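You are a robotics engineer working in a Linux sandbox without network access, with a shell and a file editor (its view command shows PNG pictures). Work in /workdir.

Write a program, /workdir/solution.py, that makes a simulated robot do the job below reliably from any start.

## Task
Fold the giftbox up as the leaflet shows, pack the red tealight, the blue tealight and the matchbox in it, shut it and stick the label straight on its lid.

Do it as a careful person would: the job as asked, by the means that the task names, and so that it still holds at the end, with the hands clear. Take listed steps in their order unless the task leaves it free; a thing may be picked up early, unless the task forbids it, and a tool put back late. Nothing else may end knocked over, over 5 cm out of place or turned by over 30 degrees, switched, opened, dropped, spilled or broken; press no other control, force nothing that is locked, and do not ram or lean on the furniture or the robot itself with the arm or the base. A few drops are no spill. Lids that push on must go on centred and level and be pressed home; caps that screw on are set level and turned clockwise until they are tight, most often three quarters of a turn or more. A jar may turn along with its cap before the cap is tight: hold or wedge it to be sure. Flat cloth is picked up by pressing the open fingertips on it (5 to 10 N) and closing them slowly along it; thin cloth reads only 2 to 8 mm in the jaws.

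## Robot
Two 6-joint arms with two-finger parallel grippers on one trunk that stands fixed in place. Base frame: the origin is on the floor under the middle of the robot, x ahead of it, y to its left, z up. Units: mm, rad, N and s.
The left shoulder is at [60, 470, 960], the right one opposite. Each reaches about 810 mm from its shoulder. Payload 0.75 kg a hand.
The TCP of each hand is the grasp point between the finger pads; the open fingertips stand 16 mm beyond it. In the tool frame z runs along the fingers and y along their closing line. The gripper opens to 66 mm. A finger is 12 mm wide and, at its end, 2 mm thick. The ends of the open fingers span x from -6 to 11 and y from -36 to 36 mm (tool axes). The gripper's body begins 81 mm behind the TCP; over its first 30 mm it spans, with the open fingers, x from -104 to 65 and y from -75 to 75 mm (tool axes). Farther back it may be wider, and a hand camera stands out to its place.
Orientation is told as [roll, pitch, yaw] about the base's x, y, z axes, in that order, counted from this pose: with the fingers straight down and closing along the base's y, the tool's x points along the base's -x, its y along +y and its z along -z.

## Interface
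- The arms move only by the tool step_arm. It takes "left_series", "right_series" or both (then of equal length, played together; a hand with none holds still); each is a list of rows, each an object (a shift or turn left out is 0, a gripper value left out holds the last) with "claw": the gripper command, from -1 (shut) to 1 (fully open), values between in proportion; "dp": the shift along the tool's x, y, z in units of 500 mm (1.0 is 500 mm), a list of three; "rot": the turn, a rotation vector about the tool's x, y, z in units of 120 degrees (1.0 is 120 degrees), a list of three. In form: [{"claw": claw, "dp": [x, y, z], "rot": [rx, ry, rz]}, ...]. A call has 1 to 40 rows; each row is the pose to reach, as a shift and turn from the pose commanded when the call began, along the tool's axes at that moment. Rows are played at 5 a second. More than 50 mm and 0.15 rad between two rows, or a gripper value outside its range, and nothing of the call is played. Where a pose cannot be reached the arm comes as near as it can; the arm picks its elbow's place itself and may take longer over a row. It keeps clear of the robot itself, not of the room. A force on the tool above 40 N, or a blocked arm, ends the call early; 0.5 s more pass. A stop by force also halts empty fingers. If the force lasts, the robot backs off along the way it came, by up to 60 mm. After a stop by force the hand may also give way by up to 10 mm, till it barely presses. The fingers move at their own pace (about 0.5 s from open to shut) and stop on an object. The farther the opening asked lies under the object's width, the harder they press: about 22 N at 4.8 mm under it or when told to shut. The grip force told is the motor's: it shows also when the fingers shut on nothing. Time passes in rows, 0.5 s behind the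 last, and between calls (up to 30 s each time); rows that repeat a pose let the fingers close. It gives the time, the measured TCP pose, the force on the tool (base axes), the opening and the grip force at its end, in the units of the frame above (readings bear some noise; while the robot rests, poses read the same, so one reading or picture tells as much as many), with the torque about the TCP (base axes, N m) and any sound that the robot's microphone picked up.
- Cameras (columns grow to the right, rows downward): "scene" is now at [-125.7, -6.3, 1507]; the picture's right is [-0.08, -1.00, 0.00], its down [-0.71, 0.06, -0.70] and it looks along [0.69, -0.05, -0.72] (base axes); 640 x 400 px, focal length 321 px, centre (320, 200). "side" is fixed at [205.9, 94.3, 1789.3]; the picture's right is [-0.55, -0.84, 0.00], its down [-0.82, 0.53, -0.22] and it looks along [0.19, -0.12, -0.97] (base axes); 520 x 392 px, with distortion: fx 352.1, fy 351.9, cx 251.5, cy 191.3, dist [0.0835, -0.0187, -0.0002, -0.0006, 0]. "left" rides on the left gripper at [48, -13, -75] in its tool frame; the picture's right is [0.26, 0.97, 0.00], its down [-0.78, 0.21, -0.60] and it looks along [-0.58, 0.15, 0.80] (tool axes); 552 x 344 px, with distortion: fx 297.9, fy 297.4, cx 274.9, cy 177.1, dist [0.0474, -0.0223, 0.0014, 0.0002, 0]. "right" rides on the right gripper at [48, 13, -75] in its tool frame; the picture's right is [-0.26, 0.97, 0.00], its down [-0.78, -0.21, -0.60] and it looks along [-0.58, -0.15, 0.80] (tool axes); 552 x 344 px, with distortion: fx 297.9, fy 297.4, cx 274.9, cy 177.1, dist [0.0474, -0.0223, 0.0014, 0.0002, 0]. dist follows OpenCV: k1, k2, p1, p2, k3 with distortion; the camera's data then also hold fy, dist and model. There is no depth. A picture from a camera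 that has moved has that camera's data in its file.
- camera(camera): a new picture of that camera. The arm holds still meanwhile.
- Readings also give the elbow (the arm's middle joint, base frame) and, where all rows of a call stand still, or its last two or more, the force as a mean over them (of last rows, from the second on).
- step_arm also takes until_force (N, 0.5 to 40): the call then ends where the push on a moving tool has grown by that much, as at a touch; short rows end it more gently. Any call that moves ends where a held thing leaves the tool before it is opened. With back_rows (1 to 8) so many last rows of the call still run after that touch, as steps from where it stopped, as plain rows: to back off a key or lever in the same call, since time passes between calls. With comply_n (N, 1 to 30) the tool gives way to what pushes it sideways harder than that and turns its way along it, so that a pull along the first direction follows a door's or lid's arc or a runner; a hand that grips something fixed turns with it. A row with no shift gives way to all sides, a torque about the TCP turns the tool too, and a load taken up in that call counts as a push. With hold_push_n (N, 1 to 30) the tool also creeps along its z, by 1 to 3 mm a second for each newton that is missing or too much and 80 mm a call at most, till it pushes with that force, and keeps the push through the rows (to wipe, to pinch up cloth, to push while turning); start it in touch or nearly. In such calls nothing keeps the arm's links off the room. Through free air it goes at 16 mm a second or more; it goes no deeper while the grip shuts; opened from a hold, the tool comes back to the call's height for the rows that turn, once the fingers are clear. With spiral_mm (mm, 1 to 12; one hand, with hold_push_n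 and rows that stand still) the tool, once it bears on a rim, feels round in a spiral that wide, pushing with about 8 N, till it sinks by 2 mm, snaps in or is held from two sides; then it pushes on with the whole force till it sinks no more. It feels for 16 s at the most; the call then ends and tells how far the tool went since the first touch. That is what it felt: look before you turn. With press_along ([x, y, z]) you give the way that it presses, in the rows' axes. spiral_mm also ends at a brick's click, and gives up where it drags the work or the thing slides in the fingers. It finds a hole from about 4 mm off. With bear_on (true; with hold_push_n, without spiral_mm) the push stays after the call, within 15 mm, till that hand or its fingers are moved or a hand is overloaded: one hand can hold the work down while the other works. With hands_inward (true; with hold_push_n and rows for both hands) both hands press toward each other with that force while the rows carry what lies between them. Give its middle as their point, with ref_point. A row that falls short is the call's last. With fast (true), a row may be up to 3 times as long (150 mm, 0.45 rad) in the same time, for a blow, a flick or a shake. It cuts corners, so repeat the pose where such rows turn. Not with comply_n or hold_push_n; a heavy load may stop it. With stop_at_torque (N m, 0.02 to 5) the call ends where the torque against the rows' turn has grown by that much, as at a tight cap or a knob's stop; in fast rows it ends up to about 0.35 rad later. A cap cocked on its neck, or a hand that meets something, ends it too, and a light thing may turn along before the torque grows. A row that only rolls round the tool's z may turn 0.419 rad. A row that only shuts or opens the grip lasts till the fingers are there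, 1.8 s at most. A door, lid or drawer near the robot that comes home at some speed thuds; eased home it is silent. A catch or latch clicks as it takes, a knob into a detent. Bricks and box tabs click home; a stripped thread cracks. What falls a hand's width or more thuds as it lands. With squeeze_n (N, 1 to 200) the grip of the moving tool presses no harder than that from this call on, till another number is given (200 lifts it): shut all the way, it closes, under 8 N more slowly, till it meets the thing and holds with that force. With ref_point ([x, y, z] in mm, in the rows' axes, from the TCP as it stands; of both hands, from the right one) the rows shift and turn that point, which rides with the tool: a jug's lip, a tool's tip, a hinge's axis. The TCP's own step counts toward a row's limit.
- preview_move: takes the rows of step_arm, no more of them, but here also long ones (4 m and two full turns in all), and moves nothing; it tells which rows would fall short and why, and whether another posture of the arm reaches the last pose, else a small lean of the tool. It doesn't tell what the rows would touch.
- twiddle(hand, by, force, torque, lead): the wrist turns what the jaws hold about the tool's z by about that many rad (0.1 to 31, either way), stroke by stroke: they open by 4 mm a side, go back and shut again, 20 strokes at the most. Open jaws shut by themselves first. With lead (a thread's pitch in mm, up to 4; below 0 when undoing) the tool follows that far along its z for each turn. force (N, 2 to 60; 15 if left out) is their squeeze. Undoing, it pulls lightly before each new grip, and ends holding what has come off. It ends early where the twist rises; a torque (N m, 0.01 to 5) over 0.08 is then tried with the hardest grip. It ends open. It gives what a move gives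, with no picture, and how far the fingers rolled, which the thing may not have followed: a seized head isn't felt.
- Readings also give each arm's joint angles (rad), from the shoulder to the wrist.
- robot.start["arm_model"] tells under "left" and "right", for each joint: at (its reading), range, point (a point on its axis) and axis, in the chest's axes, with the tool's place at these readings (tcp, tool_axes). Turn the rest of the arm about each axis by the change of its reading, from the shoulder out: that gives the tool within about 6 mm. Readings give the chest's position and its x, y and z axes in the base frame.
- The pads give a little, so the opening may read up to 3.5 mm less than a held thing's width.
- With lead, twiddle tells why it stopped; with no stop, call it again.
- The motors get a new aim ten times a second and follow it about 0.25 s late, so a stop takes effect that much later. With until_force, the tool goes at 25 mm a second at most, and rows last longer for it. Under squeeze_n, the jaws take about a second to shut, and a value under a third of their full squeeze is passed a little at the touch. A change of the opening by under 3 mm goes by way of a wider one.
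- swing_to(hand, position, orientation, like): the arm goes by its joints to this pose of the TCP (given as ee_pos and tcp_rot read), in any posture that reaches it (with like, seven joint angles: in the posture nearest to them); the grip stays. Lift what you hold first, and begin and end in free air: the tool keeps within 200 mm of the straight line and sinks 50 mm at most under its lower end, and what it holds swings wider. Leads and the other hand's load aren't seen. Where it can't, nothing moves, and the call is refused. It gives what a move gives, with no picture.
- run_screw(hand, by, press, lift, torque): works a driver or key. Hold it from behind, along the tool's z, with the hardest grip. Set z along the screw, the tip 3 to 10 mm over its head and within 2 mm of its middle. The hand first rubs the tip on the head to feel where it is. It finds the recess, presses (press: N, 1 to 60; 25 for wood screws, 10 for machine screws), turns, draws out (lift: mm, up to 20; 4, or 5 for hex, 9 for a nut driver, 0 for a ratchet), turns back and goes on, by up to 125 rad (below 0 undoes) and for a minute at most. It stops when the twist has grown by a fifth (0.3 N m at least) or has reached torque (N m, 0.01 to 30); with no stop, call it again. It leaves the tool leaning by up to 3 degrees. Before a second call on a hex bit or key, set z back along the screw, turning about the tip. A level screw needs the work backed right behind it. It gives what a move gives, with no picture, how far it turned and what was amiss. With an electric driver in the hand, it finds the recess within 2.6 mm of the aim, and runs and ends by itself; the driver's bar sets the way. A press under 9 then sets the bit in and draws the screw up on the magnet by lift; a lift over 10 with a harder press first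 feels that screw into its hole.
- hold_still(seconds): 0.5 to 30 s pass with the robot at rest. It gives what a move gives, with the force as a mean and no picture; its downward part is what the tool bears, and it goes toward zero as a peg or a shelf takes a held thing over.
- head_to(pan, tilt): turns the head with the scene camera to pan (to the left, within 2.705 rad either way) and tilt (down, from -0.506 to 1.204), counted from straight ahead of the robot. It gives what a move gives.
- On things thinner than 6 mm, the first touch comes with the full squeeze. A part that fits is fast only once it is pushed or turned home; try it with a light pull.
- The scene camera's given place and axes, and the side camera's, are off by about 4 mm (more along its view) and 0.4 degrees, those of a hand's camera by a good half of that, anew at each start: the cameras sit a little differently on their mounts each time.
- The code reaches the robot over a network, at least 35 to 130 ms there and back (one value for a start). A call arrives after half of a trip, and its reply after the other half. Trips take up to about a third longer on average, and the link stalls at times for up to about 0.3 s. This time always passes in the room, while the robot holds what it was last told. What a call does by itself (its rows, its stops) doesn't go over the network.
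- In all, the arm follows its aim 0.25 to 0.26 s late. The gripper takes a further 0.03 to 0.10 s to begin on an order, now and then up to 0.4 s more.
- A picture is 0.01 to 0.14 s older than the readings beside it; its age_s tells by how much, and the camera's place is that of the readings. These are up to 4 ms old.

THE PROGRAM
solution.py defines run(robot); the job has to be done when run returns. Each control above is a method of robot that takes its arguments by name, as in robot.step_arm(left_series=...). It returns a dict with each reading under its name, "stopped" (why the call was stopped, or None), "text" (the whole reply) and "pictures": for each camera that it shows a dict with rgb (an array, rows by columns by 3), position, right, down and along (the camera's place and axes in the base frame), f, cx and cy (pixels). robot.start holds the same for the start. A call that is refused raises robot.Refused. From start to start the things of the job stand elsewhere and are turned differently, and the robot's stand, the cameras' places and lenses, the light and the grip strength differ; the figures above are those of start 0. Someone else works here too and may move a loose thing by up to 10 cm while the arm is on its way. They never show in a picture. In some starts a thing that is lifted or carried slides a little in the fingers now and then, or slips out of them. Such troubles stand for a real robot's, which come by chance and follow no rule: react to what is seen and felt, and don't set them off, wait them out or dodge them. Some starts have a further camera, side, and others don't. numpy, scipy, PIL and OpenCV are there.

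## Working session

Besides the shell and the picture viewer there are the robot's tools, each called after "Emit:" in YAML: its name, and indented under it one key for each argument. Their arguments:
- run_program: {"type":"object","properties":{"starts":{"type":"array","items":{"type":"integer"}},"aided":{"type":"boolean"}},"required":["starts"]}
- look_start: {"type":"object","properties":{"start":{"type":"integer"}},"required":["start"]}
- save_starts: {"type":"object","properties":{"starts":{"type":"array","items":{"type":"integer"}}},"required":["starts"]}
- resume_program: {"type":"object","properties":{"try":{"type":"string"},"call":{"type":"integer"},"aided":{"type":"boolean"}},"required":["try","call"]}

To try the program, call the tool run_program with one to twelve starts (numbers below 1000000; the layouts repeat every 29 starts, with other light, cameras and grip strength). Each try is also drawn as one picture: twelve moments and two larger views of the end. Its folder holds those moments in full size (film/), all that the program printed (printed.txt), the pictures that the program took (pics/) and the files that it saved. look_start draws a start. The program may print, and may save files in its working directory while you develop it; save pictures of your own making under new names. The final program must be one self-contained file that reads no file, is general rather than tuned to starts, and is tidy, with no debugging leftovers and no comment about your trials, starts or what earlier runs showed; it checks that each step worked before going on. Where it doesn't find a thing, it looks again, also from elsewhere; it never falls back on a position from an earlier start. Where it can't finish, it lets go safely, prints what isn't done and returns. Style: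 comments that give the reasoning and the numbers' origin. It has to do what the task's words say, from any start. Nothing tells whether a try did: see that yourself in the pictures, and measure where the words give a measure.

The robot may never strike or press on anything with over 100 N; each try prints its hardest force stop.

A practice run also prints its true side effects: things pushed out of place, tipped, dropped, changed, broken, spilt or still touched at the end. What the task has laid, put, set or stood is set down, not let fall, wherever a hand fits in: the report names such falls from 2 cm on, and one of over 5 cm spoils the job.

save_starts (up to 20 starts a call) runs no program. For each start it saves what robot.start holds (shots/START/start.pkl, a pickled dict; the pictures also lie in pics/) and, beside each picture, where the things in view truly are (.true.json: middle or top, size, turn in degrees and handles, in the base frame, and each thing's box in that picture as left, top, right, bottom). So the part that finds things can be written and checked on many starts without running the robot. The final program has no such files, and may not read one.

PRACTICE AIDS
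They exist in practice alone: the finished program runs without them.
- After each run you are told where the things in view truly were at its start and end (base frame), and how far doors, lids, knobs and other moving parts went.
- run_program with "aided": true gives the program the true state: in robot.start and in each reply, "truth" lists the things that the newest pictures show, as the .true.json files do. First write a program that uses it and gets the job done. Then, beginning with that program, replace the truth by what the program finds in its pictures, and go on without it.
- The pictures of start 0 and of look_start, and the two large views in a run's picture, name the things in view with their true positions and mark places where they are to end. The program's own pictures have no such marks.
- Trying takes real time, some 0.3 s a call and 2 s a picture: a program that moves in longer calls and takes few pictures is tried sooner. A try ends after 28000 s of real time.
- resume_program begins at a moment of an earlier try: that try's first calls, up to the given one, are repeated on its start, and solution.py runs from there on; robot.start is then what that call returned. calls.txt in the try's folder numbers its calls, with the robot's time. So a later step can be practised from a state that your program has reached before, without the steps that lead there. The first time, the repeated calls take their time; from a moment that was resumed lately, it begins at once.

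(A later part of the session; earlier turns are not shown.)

```bash
cd /workdir; ls dev; wc -c dev/p*.py dev/dv.py
```

```text
base0.py
cal4.pkl
cal4.py
design.py
devlib.py
dry.py
dv.py
e1.py
e10.py
e11.py
e12.py
e13.py
e14.py
e15.py
e16.py
e17.py
e18.py
e19.py
e2.py
e20.py
e21.py
e22.py
e23.py
e24.py
e25.py
e26.py
e27.py
e28.py
e29.py
e3.py
e30.py
e31.py
e32.py
e33.py
e34.py
e35.py
e36.py
e37.py
e38.py
e39.py
e4.py
e40.py
e41.py
e42.py
e43.py
e44.py
e45.py
e46.py
e47.py
e48.py
e49.py
e5.py
e50.py
e51.py
e6.py
e7.py
e8.py
e9.py
ed.py
f0.pkl
f1.py
f2.py
f3.py
f4.py
f5.py
f6.py
f7.py
f8.py
fit0.py
fit1.py
g1.py
hull.py
idk.py
idn.py
lab_head.py
lay.py
lg.sh
lib.py
mk.sh
o1.txt
o2.txt
old
opt.py
p1_kin.py
p2_arm.py
p3_rig.py
p4_shapes.py
p5_strokes.py
p6_sight.py
p6_things.py
p7_room.py
p8_hands.py
p9_fold.py
pa_pack.py
pb_shut.py
pc_label.py
pd_job.py
plan.py
rect.py
sv.py
t.py
t2.py
t_chk.py
util.py
vis.py
  4209 dev/p1_kin.py
  4920 dev/p2_arm.py
  6833 dev/p3_rig.py
  5299 dev/p4_shapes.py
  2486 dev/p5_strokes.py
 18534 dev/p6_sight.py
  1427 dev/p6_things.py
  6655 dev/p7_room.py
  6987 dev/p8_hands.py
 22607 dev/p9_fold.py
  7264 dev/pa_pack.py
  2237 dev/pb_shut.py
  4182 dev/pc_label.py
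  4296 dev/pd_job.py
  7873 dev/plan.py
  9684 dev/dv.py
115493 total
```

```bash
cd /workdir/dev; cat p1_kin.py p2_arm.py p3_rig.py p4_shapes.py p5_strokes.py
```

```text
import contextlib
import re

import cv2
import numpy as np
from scipy import ndimage
from scipy.spatial import ConvexHull
from scipy.spatial.transform import Rotation

DEG = np.pi / 180
LEFT, RIGHT = "left", "right"
HANDS = (LEFT, RIGHT)


# ---------------------------------------------------------------- rigid motions

def turn(v):
    """Rotation matrix of a rotation vector."""
    return cv2.Rodrigues(np.asarray(v, float))[0]


def turn_of(R):
    """Rotation vector of a rotation matrix."""
    return Rotation.from_matrix(R).as_rotvec()


def rx(a):
    c, s = np.cos(a), np.sin(a)
    return np.array([[1, 0, 0], [0, c, -s], [0, s, c]])


def ry(a):
    c, s = np.cos(a), np.sin(a)
    return np.array([[c, 0, s], [0, 1, 0], [-s, 0, c]])


def rz(a):
    c, s = np.cos(a), np.sin(a)
    return np.array([[c, -s, 0], [s, c, 0], [0, 0, 1]])


def frame(R=None, p=(0, 0, 0)):
    """4 x 4 pose from axes and origin."""
    T = np.eye(4)
    if R is not None:
        T[:3, :3] = R
    T[:3, 3] = p
    return T


def inverse(T):
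    return frame(T[:3, :3].T, -T[:3, :3].T @ T[:3, 3])


def apply(T, points):
    return np.asarray(points, float) @ T[:3, :3].T + T[:3, 3]


def shifted(T, d):
    return frame(T[:3, :3], T[:3, 3] + d)


def wrapped(angle):
    return (angle + np.pi) % (2 * np.pi) - np.pi


def unit(v):
    v = np.asarray(v, float)
    return v / np.linalg.norm(v)


# ---------------------------------------------------------------- the arms' geometry
# Link lengths and joint directions are those of robot.start["arm_model"].

DOWN = np.diag([-1.0, 1.0, -1.0])        # tool axes at roll = pitch = yaw = 0
FLANGE = np.array([[0, 0, 1.0], [0, 1, 0], [-1, 0, 0]])
MIRROR = {LEFT: -1, RIGHT: 1}            # the left arm counts joints 1, 4 and 6 the other way
UPPER_ARM = np.array([60.0, 0, 300])
FOREARM, WRIST_TO_TCP = 300.0, 199.7
JOINT_MIN = np.array([-3.05, -1.81, 0.04, -3.05, -1.83, -3.05])
JOINT_MAX = np.array([3.05, 1.22, 3.10, 3.05, 2.19, 3.05])


def shoulder(hand):
    return np.array([60.0, -470.0 * MIRROR[hand], 960.0])


def links(hand, q):
    """Elbow, wrist, the six joint axes and the tool's axes at the joint angles q."""
    s = MIRROR[hand]
    R = rz(s * q[0]) @ ry(q[1])
    elbow = shoulder(hand) + R @ UPPER_ARM
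    R = R @ ry(q[2] - np.pi / 2)
    wrist = elbow + FOREARM * R[:, 0]
    axes = [np.array([0, 0, s]), R[:, 1], R[:, 1], s * R[:, 0]]
    R = R @ rx(s * q[3]) @ ry(q[4])
    axes += [R[:, 1], s * R[:, 0]]
    return elbow, wrist, np.array(axes), R @ rx(s * q[5]) @ FLANGE


def forward(hand, q):
    _, wrist, _, R = links(hand, q)
    return frame(R, wrist + WRIST_TO_TCP * R[:, 2])


def joints_for(hand, T):
    """Joint angles (elbow up, wrist bent down) for a tool pose; stretched out if it is too far."""
    s = MIRROR[hand]
    w = T[:3, 3] - WRIST_TO_TCP * T[:3, 2] - shoulder(hand)
    heading, r = np.arctan2(w[1], w[0]), np.hypot(w[0], w[1])
    d, upper = np.hypot(r, w[2]), np.linalg.norm(UPPER_ARM)
    rise = np.arctan2(w[2], r) + np.arccos(min(1, (upper ** 2 + d ** 2 - FOREARM ** 2) / (2 * upper * d)))
    q2 = np.pi / 2 - rise - np.arctan2(UPPER_ARM[0], UPPER_ARM[2])
    slope = np.arctan2(w[2] - upper * np.sin(rise), r - upper * np.cos(rise))
    M = (rz(heading) @ ry(-slope)).T @ T[:3, :3] @ FLANGE.T
    return np.array([s * heading, q2, np.pi / 2 - slope - q2, s * np.arctan2(M[1, 0], -M[2, 0]),
                     np.arccos(np.clip(M[0, 0], -1, 1)), s * np.arctan2(M[0, 1], M[0, 2])])


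def gravity_torque(hand, q):
    """Torque (N m) of the arm's own weight at each joint, from rough link masses (kg)."""
    elbow, wrist, axes, R = links(hand, q)
    base = shoulder(hand)
    masses = np.array([0.8, 0.32, 0.41, 0.12, 0.6])
    centres = np.array([base + 0.7 * (elbow - base), elbow + 0.35 * (wrist - elbow),
                        elbow + 0.87 * (wrist - elbow), wrist + 45 * R[:, 2],
                        wrist + 105 * R[:, 2] - 12 * R[:, 0]])
    torque = np.zeros(6)
    for j, pivot in ((1, base), (2, elbow), (3, wrist), (4, wrist), (5, wrist)):
        lever = masses[j - 1:] @ (centres[j - 1:] - pivot)
        torque[j] = 9.81e-3 * (lever[0] * axes[j, 1] - lever[1] * axes[j, 0])
    return torque


# ---------------------------------------------------------------- true poses and motion

TIP = np.array([3.8, 0.0, 16.0])         # middle of the shut fingertips' end, in tool axes


class Arm:
    """One arm: where it truly is, and what to command so that it truly gets somewhere.

    `error` says how the real arm differs from its readings: six joint zeros (rad), the shift
    (mm) and tilt (rad) of its foot, and the turn and shift of the camera on its mount.
    SPREAD is the size to expect of each.
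    The motors lag their command by a sag under gravity and by a band of friction against the
    way they last moved; both are added to the command, and trimmed from what is read.
    """

    SPREAD = np.r_[[3 * DEG] * 6, [10] * 3, [0.4 * DEG] * 2, [0.25 * DEG] * 3, 1.5, 1.5, 3.5]
    SAG = np.array([0, 0.16, 0.16, 0.8, 0.35, 0]) * DEG          # per N m
    GIVE = np.array([0.5, 0.15, 0.15, 0.65, 0.2, 1.5]) * DEG   # per N m of a load on the tool
    BAND = np.array([0.29, 0.62, 0.40, 0.10, 0.10, 0.22]) * DEG
    REVERSAL = 0.08 * DEG                # travel over which the friction is taken to turn round

    def __init__(self, hand):
        self.hand = hand
        self.error = np.zeros(len(self.SPREAD))
        self.mount = None                # the camera's nominal pose in tool axes
        self.band = self.BAND.copy()
        self.trim = np.zeros(6)
        self.drag = np.zeros(6)          # -1 to 1: which way each joint was last driven
        self.q = self.read = self.command = self.goal = None
        self.adrift = True               # the commanded pose is known only roughly
        self.opening, self.claw = 66.0, 1.0
        self.force, self.push = np.zeros(3), np.zeros(3)

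    def take(self, reply):
        axes = Rotation.from_euler("xyz", reply[self.hand + "_tcp_rot"]).as_matrix() @ DOWN
        self.read = frame(axes, reply[self.hand + "_ee_pos"])
        self.q = joints_for(self.hand, self.read)
        self.opening = reply[self.hand + "_opening"]
        self.force = np.array(reply.get(self.hand + "_mean force", reply[self.hand + "_contact_force"]))

    @property
    def foot(self):
        R, base = turn([*self.error[9:11], 0]), shoulder(self.hand)
        return frame(R, base - R @ base + self.error[6:9])

    def pose_at(self, q):
        return self.foot @ forward(self.hand, q + self.error[:6])

    @property
    def pose(self):
        return self.pose_at(self.q)

    def camera_at(self, q):
        return self.pose_at(q) @ self.mount @ frame(turn(self.error[11:14]), self.error[14:17])

    def reading_for(self, T):
        """The joint readings at which the tool truly has the pose T."""
        return joints_for(self.hand, inverse(self.foot) @ T) - self.error[:6]

    @contextlib.contextmanager
    def relearning(self):
        """While `error` changes, the goal stays with the joints."""
        reading = self.reading_for(self.goal)
        yield
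        self.goal = self.pose_at(reading)

    def command_for(self, q, push=(0, 0, 0)):
        """The pose to command so that the joints read q while the fingertips push with `push` (N)."""
        elbow, wrist, axes, R = links(self.hand, q)
        levers = wrist + (WRIST_TO_TCP + TIP[2]) * R[:, 2] - np.array([shoulder(self.hand)] * 2 + [elbow] + [wrist] * 3)
        torque = np.cross(axes, levers) @ np.asarray(push, float) / 1000
        return forward(self.hand, q - self.SAG * gravity_torque(self.hand, q) + self.GIVE * torque
                       + self.trim + self.band * self.drag)

    def commands(self, path, boost=0):
        """The commands that take the tool through a path of (true pose, claw, push)."""
        commands, before = [], self.q
        for T, _, push in path:
            q = self.reading_for(T)
            self.drag = np.clip(self.drag + (q - before) / self.REVERSAL, -1, 1)
            before = q
            commands.append(self.command_for(q + boost, push))
        return commands

    def row(self, command, claw):
        step = inverse(self.command) @ command
        return {"dp": (step[:3, 3] / 500).tolist(), "rot": (turn_of(step[:3, :3]) / (120 * DEG)).tolist(),
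                "claw": float(claw)}

    def learn(self, moved):
        """After a move through free air, put a little of what is left over into trim and band.

        A joint scatters by 0.2 degrees from move to move. Far more means that the robot has
        changed the commanded pose by itself, as it does after an overload.
        """
        miss = self.reading_for(self.goal) - self.q
        if np.abs(miss * [1, 1, 1, 0.6, 0.8, 0.5]).max() > 0.85 * DEG:
            self.adrift = True
        elif not self.adrift:
            sure = (np.abs(moved) > 0.3 * DEG) & (np.abs(self.drag) > 0.99) & (moved * self.drag > 0)
            self.trim += 0.1 * miss * sure
            self.band = np.clip(self.band + 0.08 * miss * self.drag * sure, 0.6 * self.BAND, 1.5 * self.BAND)


def rows_between(A, B, speed, most=0.12):
    """Rows needed from A to B. A row lasts 0.2 s; a turn counts like the way of the wrist, 200 mm away."""
    way = np.linalg.norm(apply(B, TIP) - apply(A, TIP))
    angle = np.linalg.norm(turn_of(A[:3, :3].T @ B[:3, :3]))
    return max(1, int(np.ceil(max(max(way, 200 * angle) / (0.2 * speed), angle / most) - 1e-6)))


def blend(A, B, share):
    """The pose that far from A to B, with the fingertips on a straight line."""
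    R = A[:3, :3] @ turn(share * turn_of(A[:3, :3].T @ B[:3, :3]))
    return frame(R, (1 - share) * apply(A, TIP) + share * apply(B, TIP) - R @ TIP)


class Mishap(Exception):
    """A move did not go as planned. The step can be tried again once the hands have drawn back."""


class Rig:
    """The robot, moved by true tool poses."""

    def __init__(self, robot):
        self.robot = robot
        self.arms = {hand: Arm(hand) for hand in HANDS}
        self.heard = ""
        self.take(robot.start)
        for arm in self.arms.values():
            arm.command, arm.goal = arm.read, arm.pose
            arm.mount = camera_mount(arm.hand, robot.start)

    def take(self, reply):
        self.reply = reply
        self.heard += reply["text"]
        for arm in self.arms.values():
            arm.take(reply)

    def call(self, name, **arguments):
        try:
            reply = getattr(self.robot, name)(**arguments)
        except self.robot.Refused as refusal:
            self.give_up(str(refusal))
        if "left_ee_pos" in reply:
            self.take(reply)
        return reply

    def swing(self, hand, T, push=np.zeros(3)):
        """Go by the joints to T. Afterwards the commanded pose is known exactly."""
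        arm = self.arms[hand]
        q = arm.reading_for(T)
        arm.drag = np.clip((q - arm.q) / arm.REVERSAL, -1, 1)
        command = arm.command_for(q, push)
        reply = self.call("swing_to", hand=hand, position=command[:3, 3].tolist(), like=np.insert(q, 2, 0).tolist(),
                          orientation=Rotation.from_matrix(command[:3, :3] @ DOWN).as_euler("xyz").tolist())
        if reply["stopped"]:
            self.give_up(reply["stopped"])
        arm.command, arm.goal, arm.push, arm.adrift = command, T, push, False

    def give_up(self, why):
        """After a stop, each arm's command lies somewhere in the friction band round the place reached."""
        for arm in self.arms.values():
            arm.drag, arm.push = np.zeros(6), np.zeros(3)
            arm.command, arm.goal, arm.adrift = arm.command_for(arm.q), arm.pose, True
        raise Mishap(why)

    def play(self, paths, free=False, boost=0, carrying=False):
        """Play paths of (pose, claw, push) for one hand or both."""
        arms, length = [self.arms[hand] for hand in paths], max(len(path) for path in paths.values())
        paths = [path + [path[-1]] * (length - len(path)) for path in paths.values()]
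        before, rows, heading = [arm.q for arm in arms], [[(arm.command, arm.claw) for arm in arms]], [0]
        for n, commands in enumerate(zip(*[arm.commands(path, boost) for arm, path in zip(arms, paths)])):
            last = rows[-1]
            parts = max(rows_between(A, B, 230, 0.14) for (A, _), B in zip(last, commands))
            rows += [[(blend(A, B, (k + 1) / parts), path[n][1]) for (A, _), B, path in zip(last, commands, paths)]
                     for k in range(parts)]
            heading += [n] * parts
        for chunk in np.array_split(np.arange(1, len(rows)), (len(rows) + 38) // 40):
            reply = self.call("step_arm", **{arm.hand + "_series": [arm.row(*rows[k][n]) for k in chunk]
                                             for n, arm in enumerate(arms)})
            stopped = reply["stopped"] or ("out of reach" if "out of reach" in reply["text"] else "")
            number = re.search(r"row (\d+)", stopped)
            reached = chunk[min(int(number.group(1)), len(chunk)) - 1 if number else -1]
            for arm, path, (command, claw) in zip(arms, paths, rows[reached]):
                arm.command, arm.claw = command, claw
                arm.goal, _, arm.push = path[heading[reached]]
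            if "left the tool" in stopped and not carrying:
                # Card that gives way between the jaws counts as dropped, and both arms slacken.
                for arm in self.arms.values():
                    self.swing(arm.hand, arm.goal, arm.push)
                if reached + 1 < len(rows):
                    self.play({arm.hand: path[heading[reached + 1]:] for arm, path in zip(arms, paths)})
                return
            if stopped:
                self.give_up(stopped)
        if free:
            for arm, q in zip(arms, before):
                arm.learn(arm.q - q)

    def move(self, keys, speed=150, free=False, **options):
        """keys: for each hand that moves, its keys. Both hands pass their n-th keys together.

        A key is a pose, (pose, claw) or (pose, claw, push); a claw of None stays as it is.
        """
        paths = {hand: [] for hand in keys}
        state = {hand: (self.arms[hand].goal, self.arms[hand].claw, self.arms[hand].push) for hand in keys}
        for n in range(max(len(k) for k in keys.values())):
            legs = {}
            for hand, its in keys.items():
                key = its[min(n, len(its) - 1)]
                B, claw, push = ((key if isinstance(key, tuple) else (key,)) + (None, None))[:3]
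                legs[hand] = (B, state[hand][1] if claw is None else claw, np.zeros(3) if push is None else push)
            count = max(rows_between(state[hand][0], legs[hand][0], speed) for hand in keys)
            for hand, (B, to, harder) in legs.items():
                A, claw, push = state[hand]
                paths[hand] += [(blend(A, B, t), claw + (to - claw) * t, push + (harder - push) * t)
                                for t in np.arange(1, count + 1) / count]
            state = legs
        return self.play(paths, free, **options)

    def miss(self, hand):
        arm = self.arms[hand]
        return apply(arm.goal, TIP) - apply(arm.pose, TIP)

    def settle(self, hand, within=1.2, tries=3):
        """In free air: nudge until the fingertips are within so many mm of their goal."""
        arm, boost = self.arms[hand], np.zeros(6)
        if arm.adrift:
            self.swing(hand, arm.goal)
        for _ in range(tries):
            if np.linalg.norm(self.miss(hand)) <= within:
                return
            gap = arm.reading_for(arm.goal) - arm.q
            # A joint that stuck although it was driven that way needs a little more.
            boost = np.where(gap * arm.drag > 0, boost + 0.7 * np.clip(gap, -0.5 * DEG, 0.5 * DEG), 0)
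            arm.drag = np.zeros(6)
            self.play({hand: [(arm.goal, arm.claw, np.zeros(3))] * 2}, boost=boost)


# ---------------------------------------------------------------- the box's geometry
# Box axes: X to the right, Y toward the lid, Z up, from the middle of the floor panel, on the mat.
# Outlines and creases (mm) are measured on the flat blank. The card is 2 mm thick and folds about
# its middle; a positive angle folds a panel toward the side that lies up.

CARD = 2.0
MIDDLE = (0, 66, 0)                      # of the flat blank
RIM = 49.0                               # height of the finished tray


def both_sides(half):
    return half + [(-x, y) for x, y in half[::-1]]


def blank_panels():
    """name: (the panel it hangs on, a point of its crease, the way it points from there, outline)."""
    ear = [(113.5, 48), (151, 48), (155.5, 52), (155.5, 75.5), (132, 90.2), (113.5, 91.5)]
    panels = {
        "floor": (None, (0, 0), (0, 1), both_sides([(116, -46), (116, 46)])),
        "front": ("floor", (0, -46), (0, -1), both_sides([(113.3, -46), (113.3, -93)])),
        "back": ("floor", (0, 46), (0, 1), both_sides([(113.3, 46), (113.3, 93)])),
        "lid": ("back", (0, 93), (0, 1), both_sides([(108, 93), (108, 183)])),
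        "tuck": ("lid", (0, 183), (0, 1), both_sides([(104, 183), (104, 207), (101, 214), (97, 219.5),
                                                      (92, 223), (85, 225)]))}
    for s in (-1, 1):
        for name, parent, x, outline in (
                ("outer", "floor", 116, [(116, -47), (163, -47), (163, 47), (116, 47)]),
                ("top", ("outer", s), 163, [(163, -44), (168, -44), (168, 44), (163, 44)]),
                ("inner", ("top", s), 168, [(168, -44), (213.4, -40.8), (213.4, 40.8), (168, 44)]),
                ("front ear", "front", 113.5, [(x, -y) for x, y in ear]),
                ("back ear", "back", 113.5, ear),
                ("wing", "lid", 107.5, [(107.5, 95), (118, 98), (128, 105.5), (137.5, 117), (147, 133.5),
                                        (147, 165), (107.5, 178.8)])):
            panels[name, s] = (parent, (s * x, 0), (s, 0), [(s * x, y) for x, y in outline])
    return panels


PANELS = blank_panels()


def panel_poses(angles, box=np.eye(4)):
    """For each panel, the motion that takes it from the flat blank to these angles (degrees)."""
    poses = {}
    for name, (parent, point, way, _) in PANELS.items():
        pivot = np.array([*point, CARD / 2])
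        R = turn(angles.get(name, 0) * DEG * np.array([way[1], -way[0], 0.0]))
        poses[name] = (box if parent is None else poses[parent]) @ frame(R, pivot - R @ pivot)
    return poses


def along_outline(outline, step):
    """Points at most `step` apart round an outline."""
    corners = np.array(outline, float)
    return np.vstack([np.linspace(a, b, int(np.ceil(np.linalg.norm(b - a) / step)), endpoint=False)
                      for a, b in zip(corners, np.roll(corners, -1, 0))])


def panel_points(outline, step=7.0):
    """Points in a panel's middle plane: close together on its rim, a grid within."""
    corners = np.array(outline, np.float32)
    low, high = corners.min(0), corners.max(0)
    grid = [(x, y) for x in np.arange(low[0] + step / 2, high[0], step) for y in np.arange(low[1] + step / 2, high[1], step)
            if cv2.pointPolygonTest(corners, (float(x), float(y)), True) > 2]
    flat = np.vstack([along_outline(outline, 3.0), np.reshape(grid, (-1, 2))])
    return np.c_[flat, np.full(len(flat), CARD / 2)]


PANEL_POINTS = {name: panel_points(panel[3]) for name, panel in PANELS.items()}


# ---------------------------------------------------------------- the hand's geometry
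# Convex parts in tool axes (mm), from the robot's description and the hand's look in the cameras.

def block(xs, ys, zs):
    return np.array([(x, y, z) for x in xs for y in ys for z in zs], float)


class Convex:
    def __init__(self, corners):
        self.corners = np.asarray(corners, float)
        self.planes = np.unique(ConvexHull(self.corners).equations.round(5), axis=0).astype(np.float32)

    def distance(self, points):
        """How far points lie outside (never more than truly); below zero inside."""
        return (self.planes[:, :3] @ points.T + self.planes[:, 3:]).max(0)


# The finger on the +y side when shut, by its cross-sections; the other is its mirror image.
FINGER = Convex(np.vstack([block((-1, 8.5), (0, 2), [16]), block((-19, 19), (3.5, 22), [-35]),
                           block((-28, 28), (5, 26), [-55, -80])]))
BODY = {hand: [Convex(block((-30, 30), (-76, 76), (-103, -77))),                    # the fingers' rail
               Convex(block((-35, 32), (-38, 38), (-215, -100))),                   # motor and wrist
               Convex(block((-112, -25), (-28, 28), (-143, -96))),                  # the big camera
               Convex(block((25, 67), 13 * MIRROR[hand] + np.array([-13, 13]), (-98, -72)))]
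        for hand in HANDS}


def finger_distance(points, opening):
    folded = points.copy()
    folded[:, 1] = np.abs(folded[:, 1]) - opening / 2
    return FINGER.distance(folded)


def body_distance(hand, points):
    return np.min([part.distance(points) for part in BODY[hand]], 0)


def hand_corners(hand, opening):
    finger = FINGER.corners + [0, opening / 2, 0]
    return np.vstack([finger, finger * [1, -1, 1]] + [part.corners for part in BODY[hand]])


# ---------------------------------------------------------------- placing a finger on a panel

def orient(lean_x, lean_y, spin):
    """Tool axes in box axes: the hand leans toward +X and +Y and is spun about itself (degrees).

    With no spin the jaws close along X and the big camera is on the side of the lid.
    """
    return turn(np.array([-lean_y, lean_x, 0.0]) * DEG) @ rz(spin * DEG) @ np.array([[0, -1, 0], [-1, 0, 0], [0, 0, -1.0]])


def lean_of(R):
    """The inverse of orient."""
    tilt = np.cross([0, 0, 1], -R[:, 2])
    tilt *= np.arccos(np.clip(-R[2, 2], -1, 1)) / max(np.linalg.norm(tilt), 1e-9)
    rest = turn(-tilt) @ R @ orient(0, 0, 0).T
    return np.array([tilt[1], -tilt[0], np.arctan2(rest[1, 0], rest[0, 0])]) / DEG


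def tip_of(opening=0, finger=0):
    """Middle of the end of the finger on the tool's +y (1) or -y (-1) side, or of both (0)."""
    return TIP + [0, finger * (opening / 2 + 1), 0]


def tip_at(point, lean, opening=0, finger=0):
    R = orient(*lean)
    return frame(R, np.asarray(point, float) - R @ tip_of(opening, finger))


def claw_for(opening):
    return opening / 33 - 1                  # the jaws open to 66 mm


def touch(pose, name, spot, lean, opening=0, finger=0, side=-1):
    """The tool pose at which a finger just touches a panel near `spot` (a point of the flat blank).

    `side` is -1 for the face that lay on the mat, 1 for the other. The fingers are wedges, so the
    flank may meet the panel's rim before the end meets its face.
    """
    away = side * pose[:3, 2]
    T = tip_at(apply(pose, [*spot, CARD / 2 + side]), lean, opening, finger)
    way = T[:3, :3].T @ away
    back = 4.5 * abs(way[0]) + (1 if finger else 2) * abs(way[1])       # half the size of the end
    rim = along_outline(PANELS[name][3], 2.0)
    rim = apply(inverse(T) @ pose, np.c_[rim, np.full(len(rim), CARD / 2 + side)])
    for s in (finger,) if finger else (-1, 1):
        rate = -FINGER.planes[:, :3] @ (way * [1, s, 1]) + 1e-6
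        reach = -(FINGER.planes[:, :3] @ (rim * [1, s, 1] - [0, opening / 2, 0]).T + FINGER.planes[:, 3:]) / rate[:, None]
        leaves, enters = reach[rate > 0].min(0), reach[rate < 0].max(0)
        back = max(back, leaves[leaves > enters].max(initial=0))
    return shifted(T, away * back)


def lean_at(leans, angle):
    """The lean at an angle of a stroke, from a table {angle: lean}."""
    return np.array([np.interp(angle, list(leans), column) for column in zip(*leans.values())])
```

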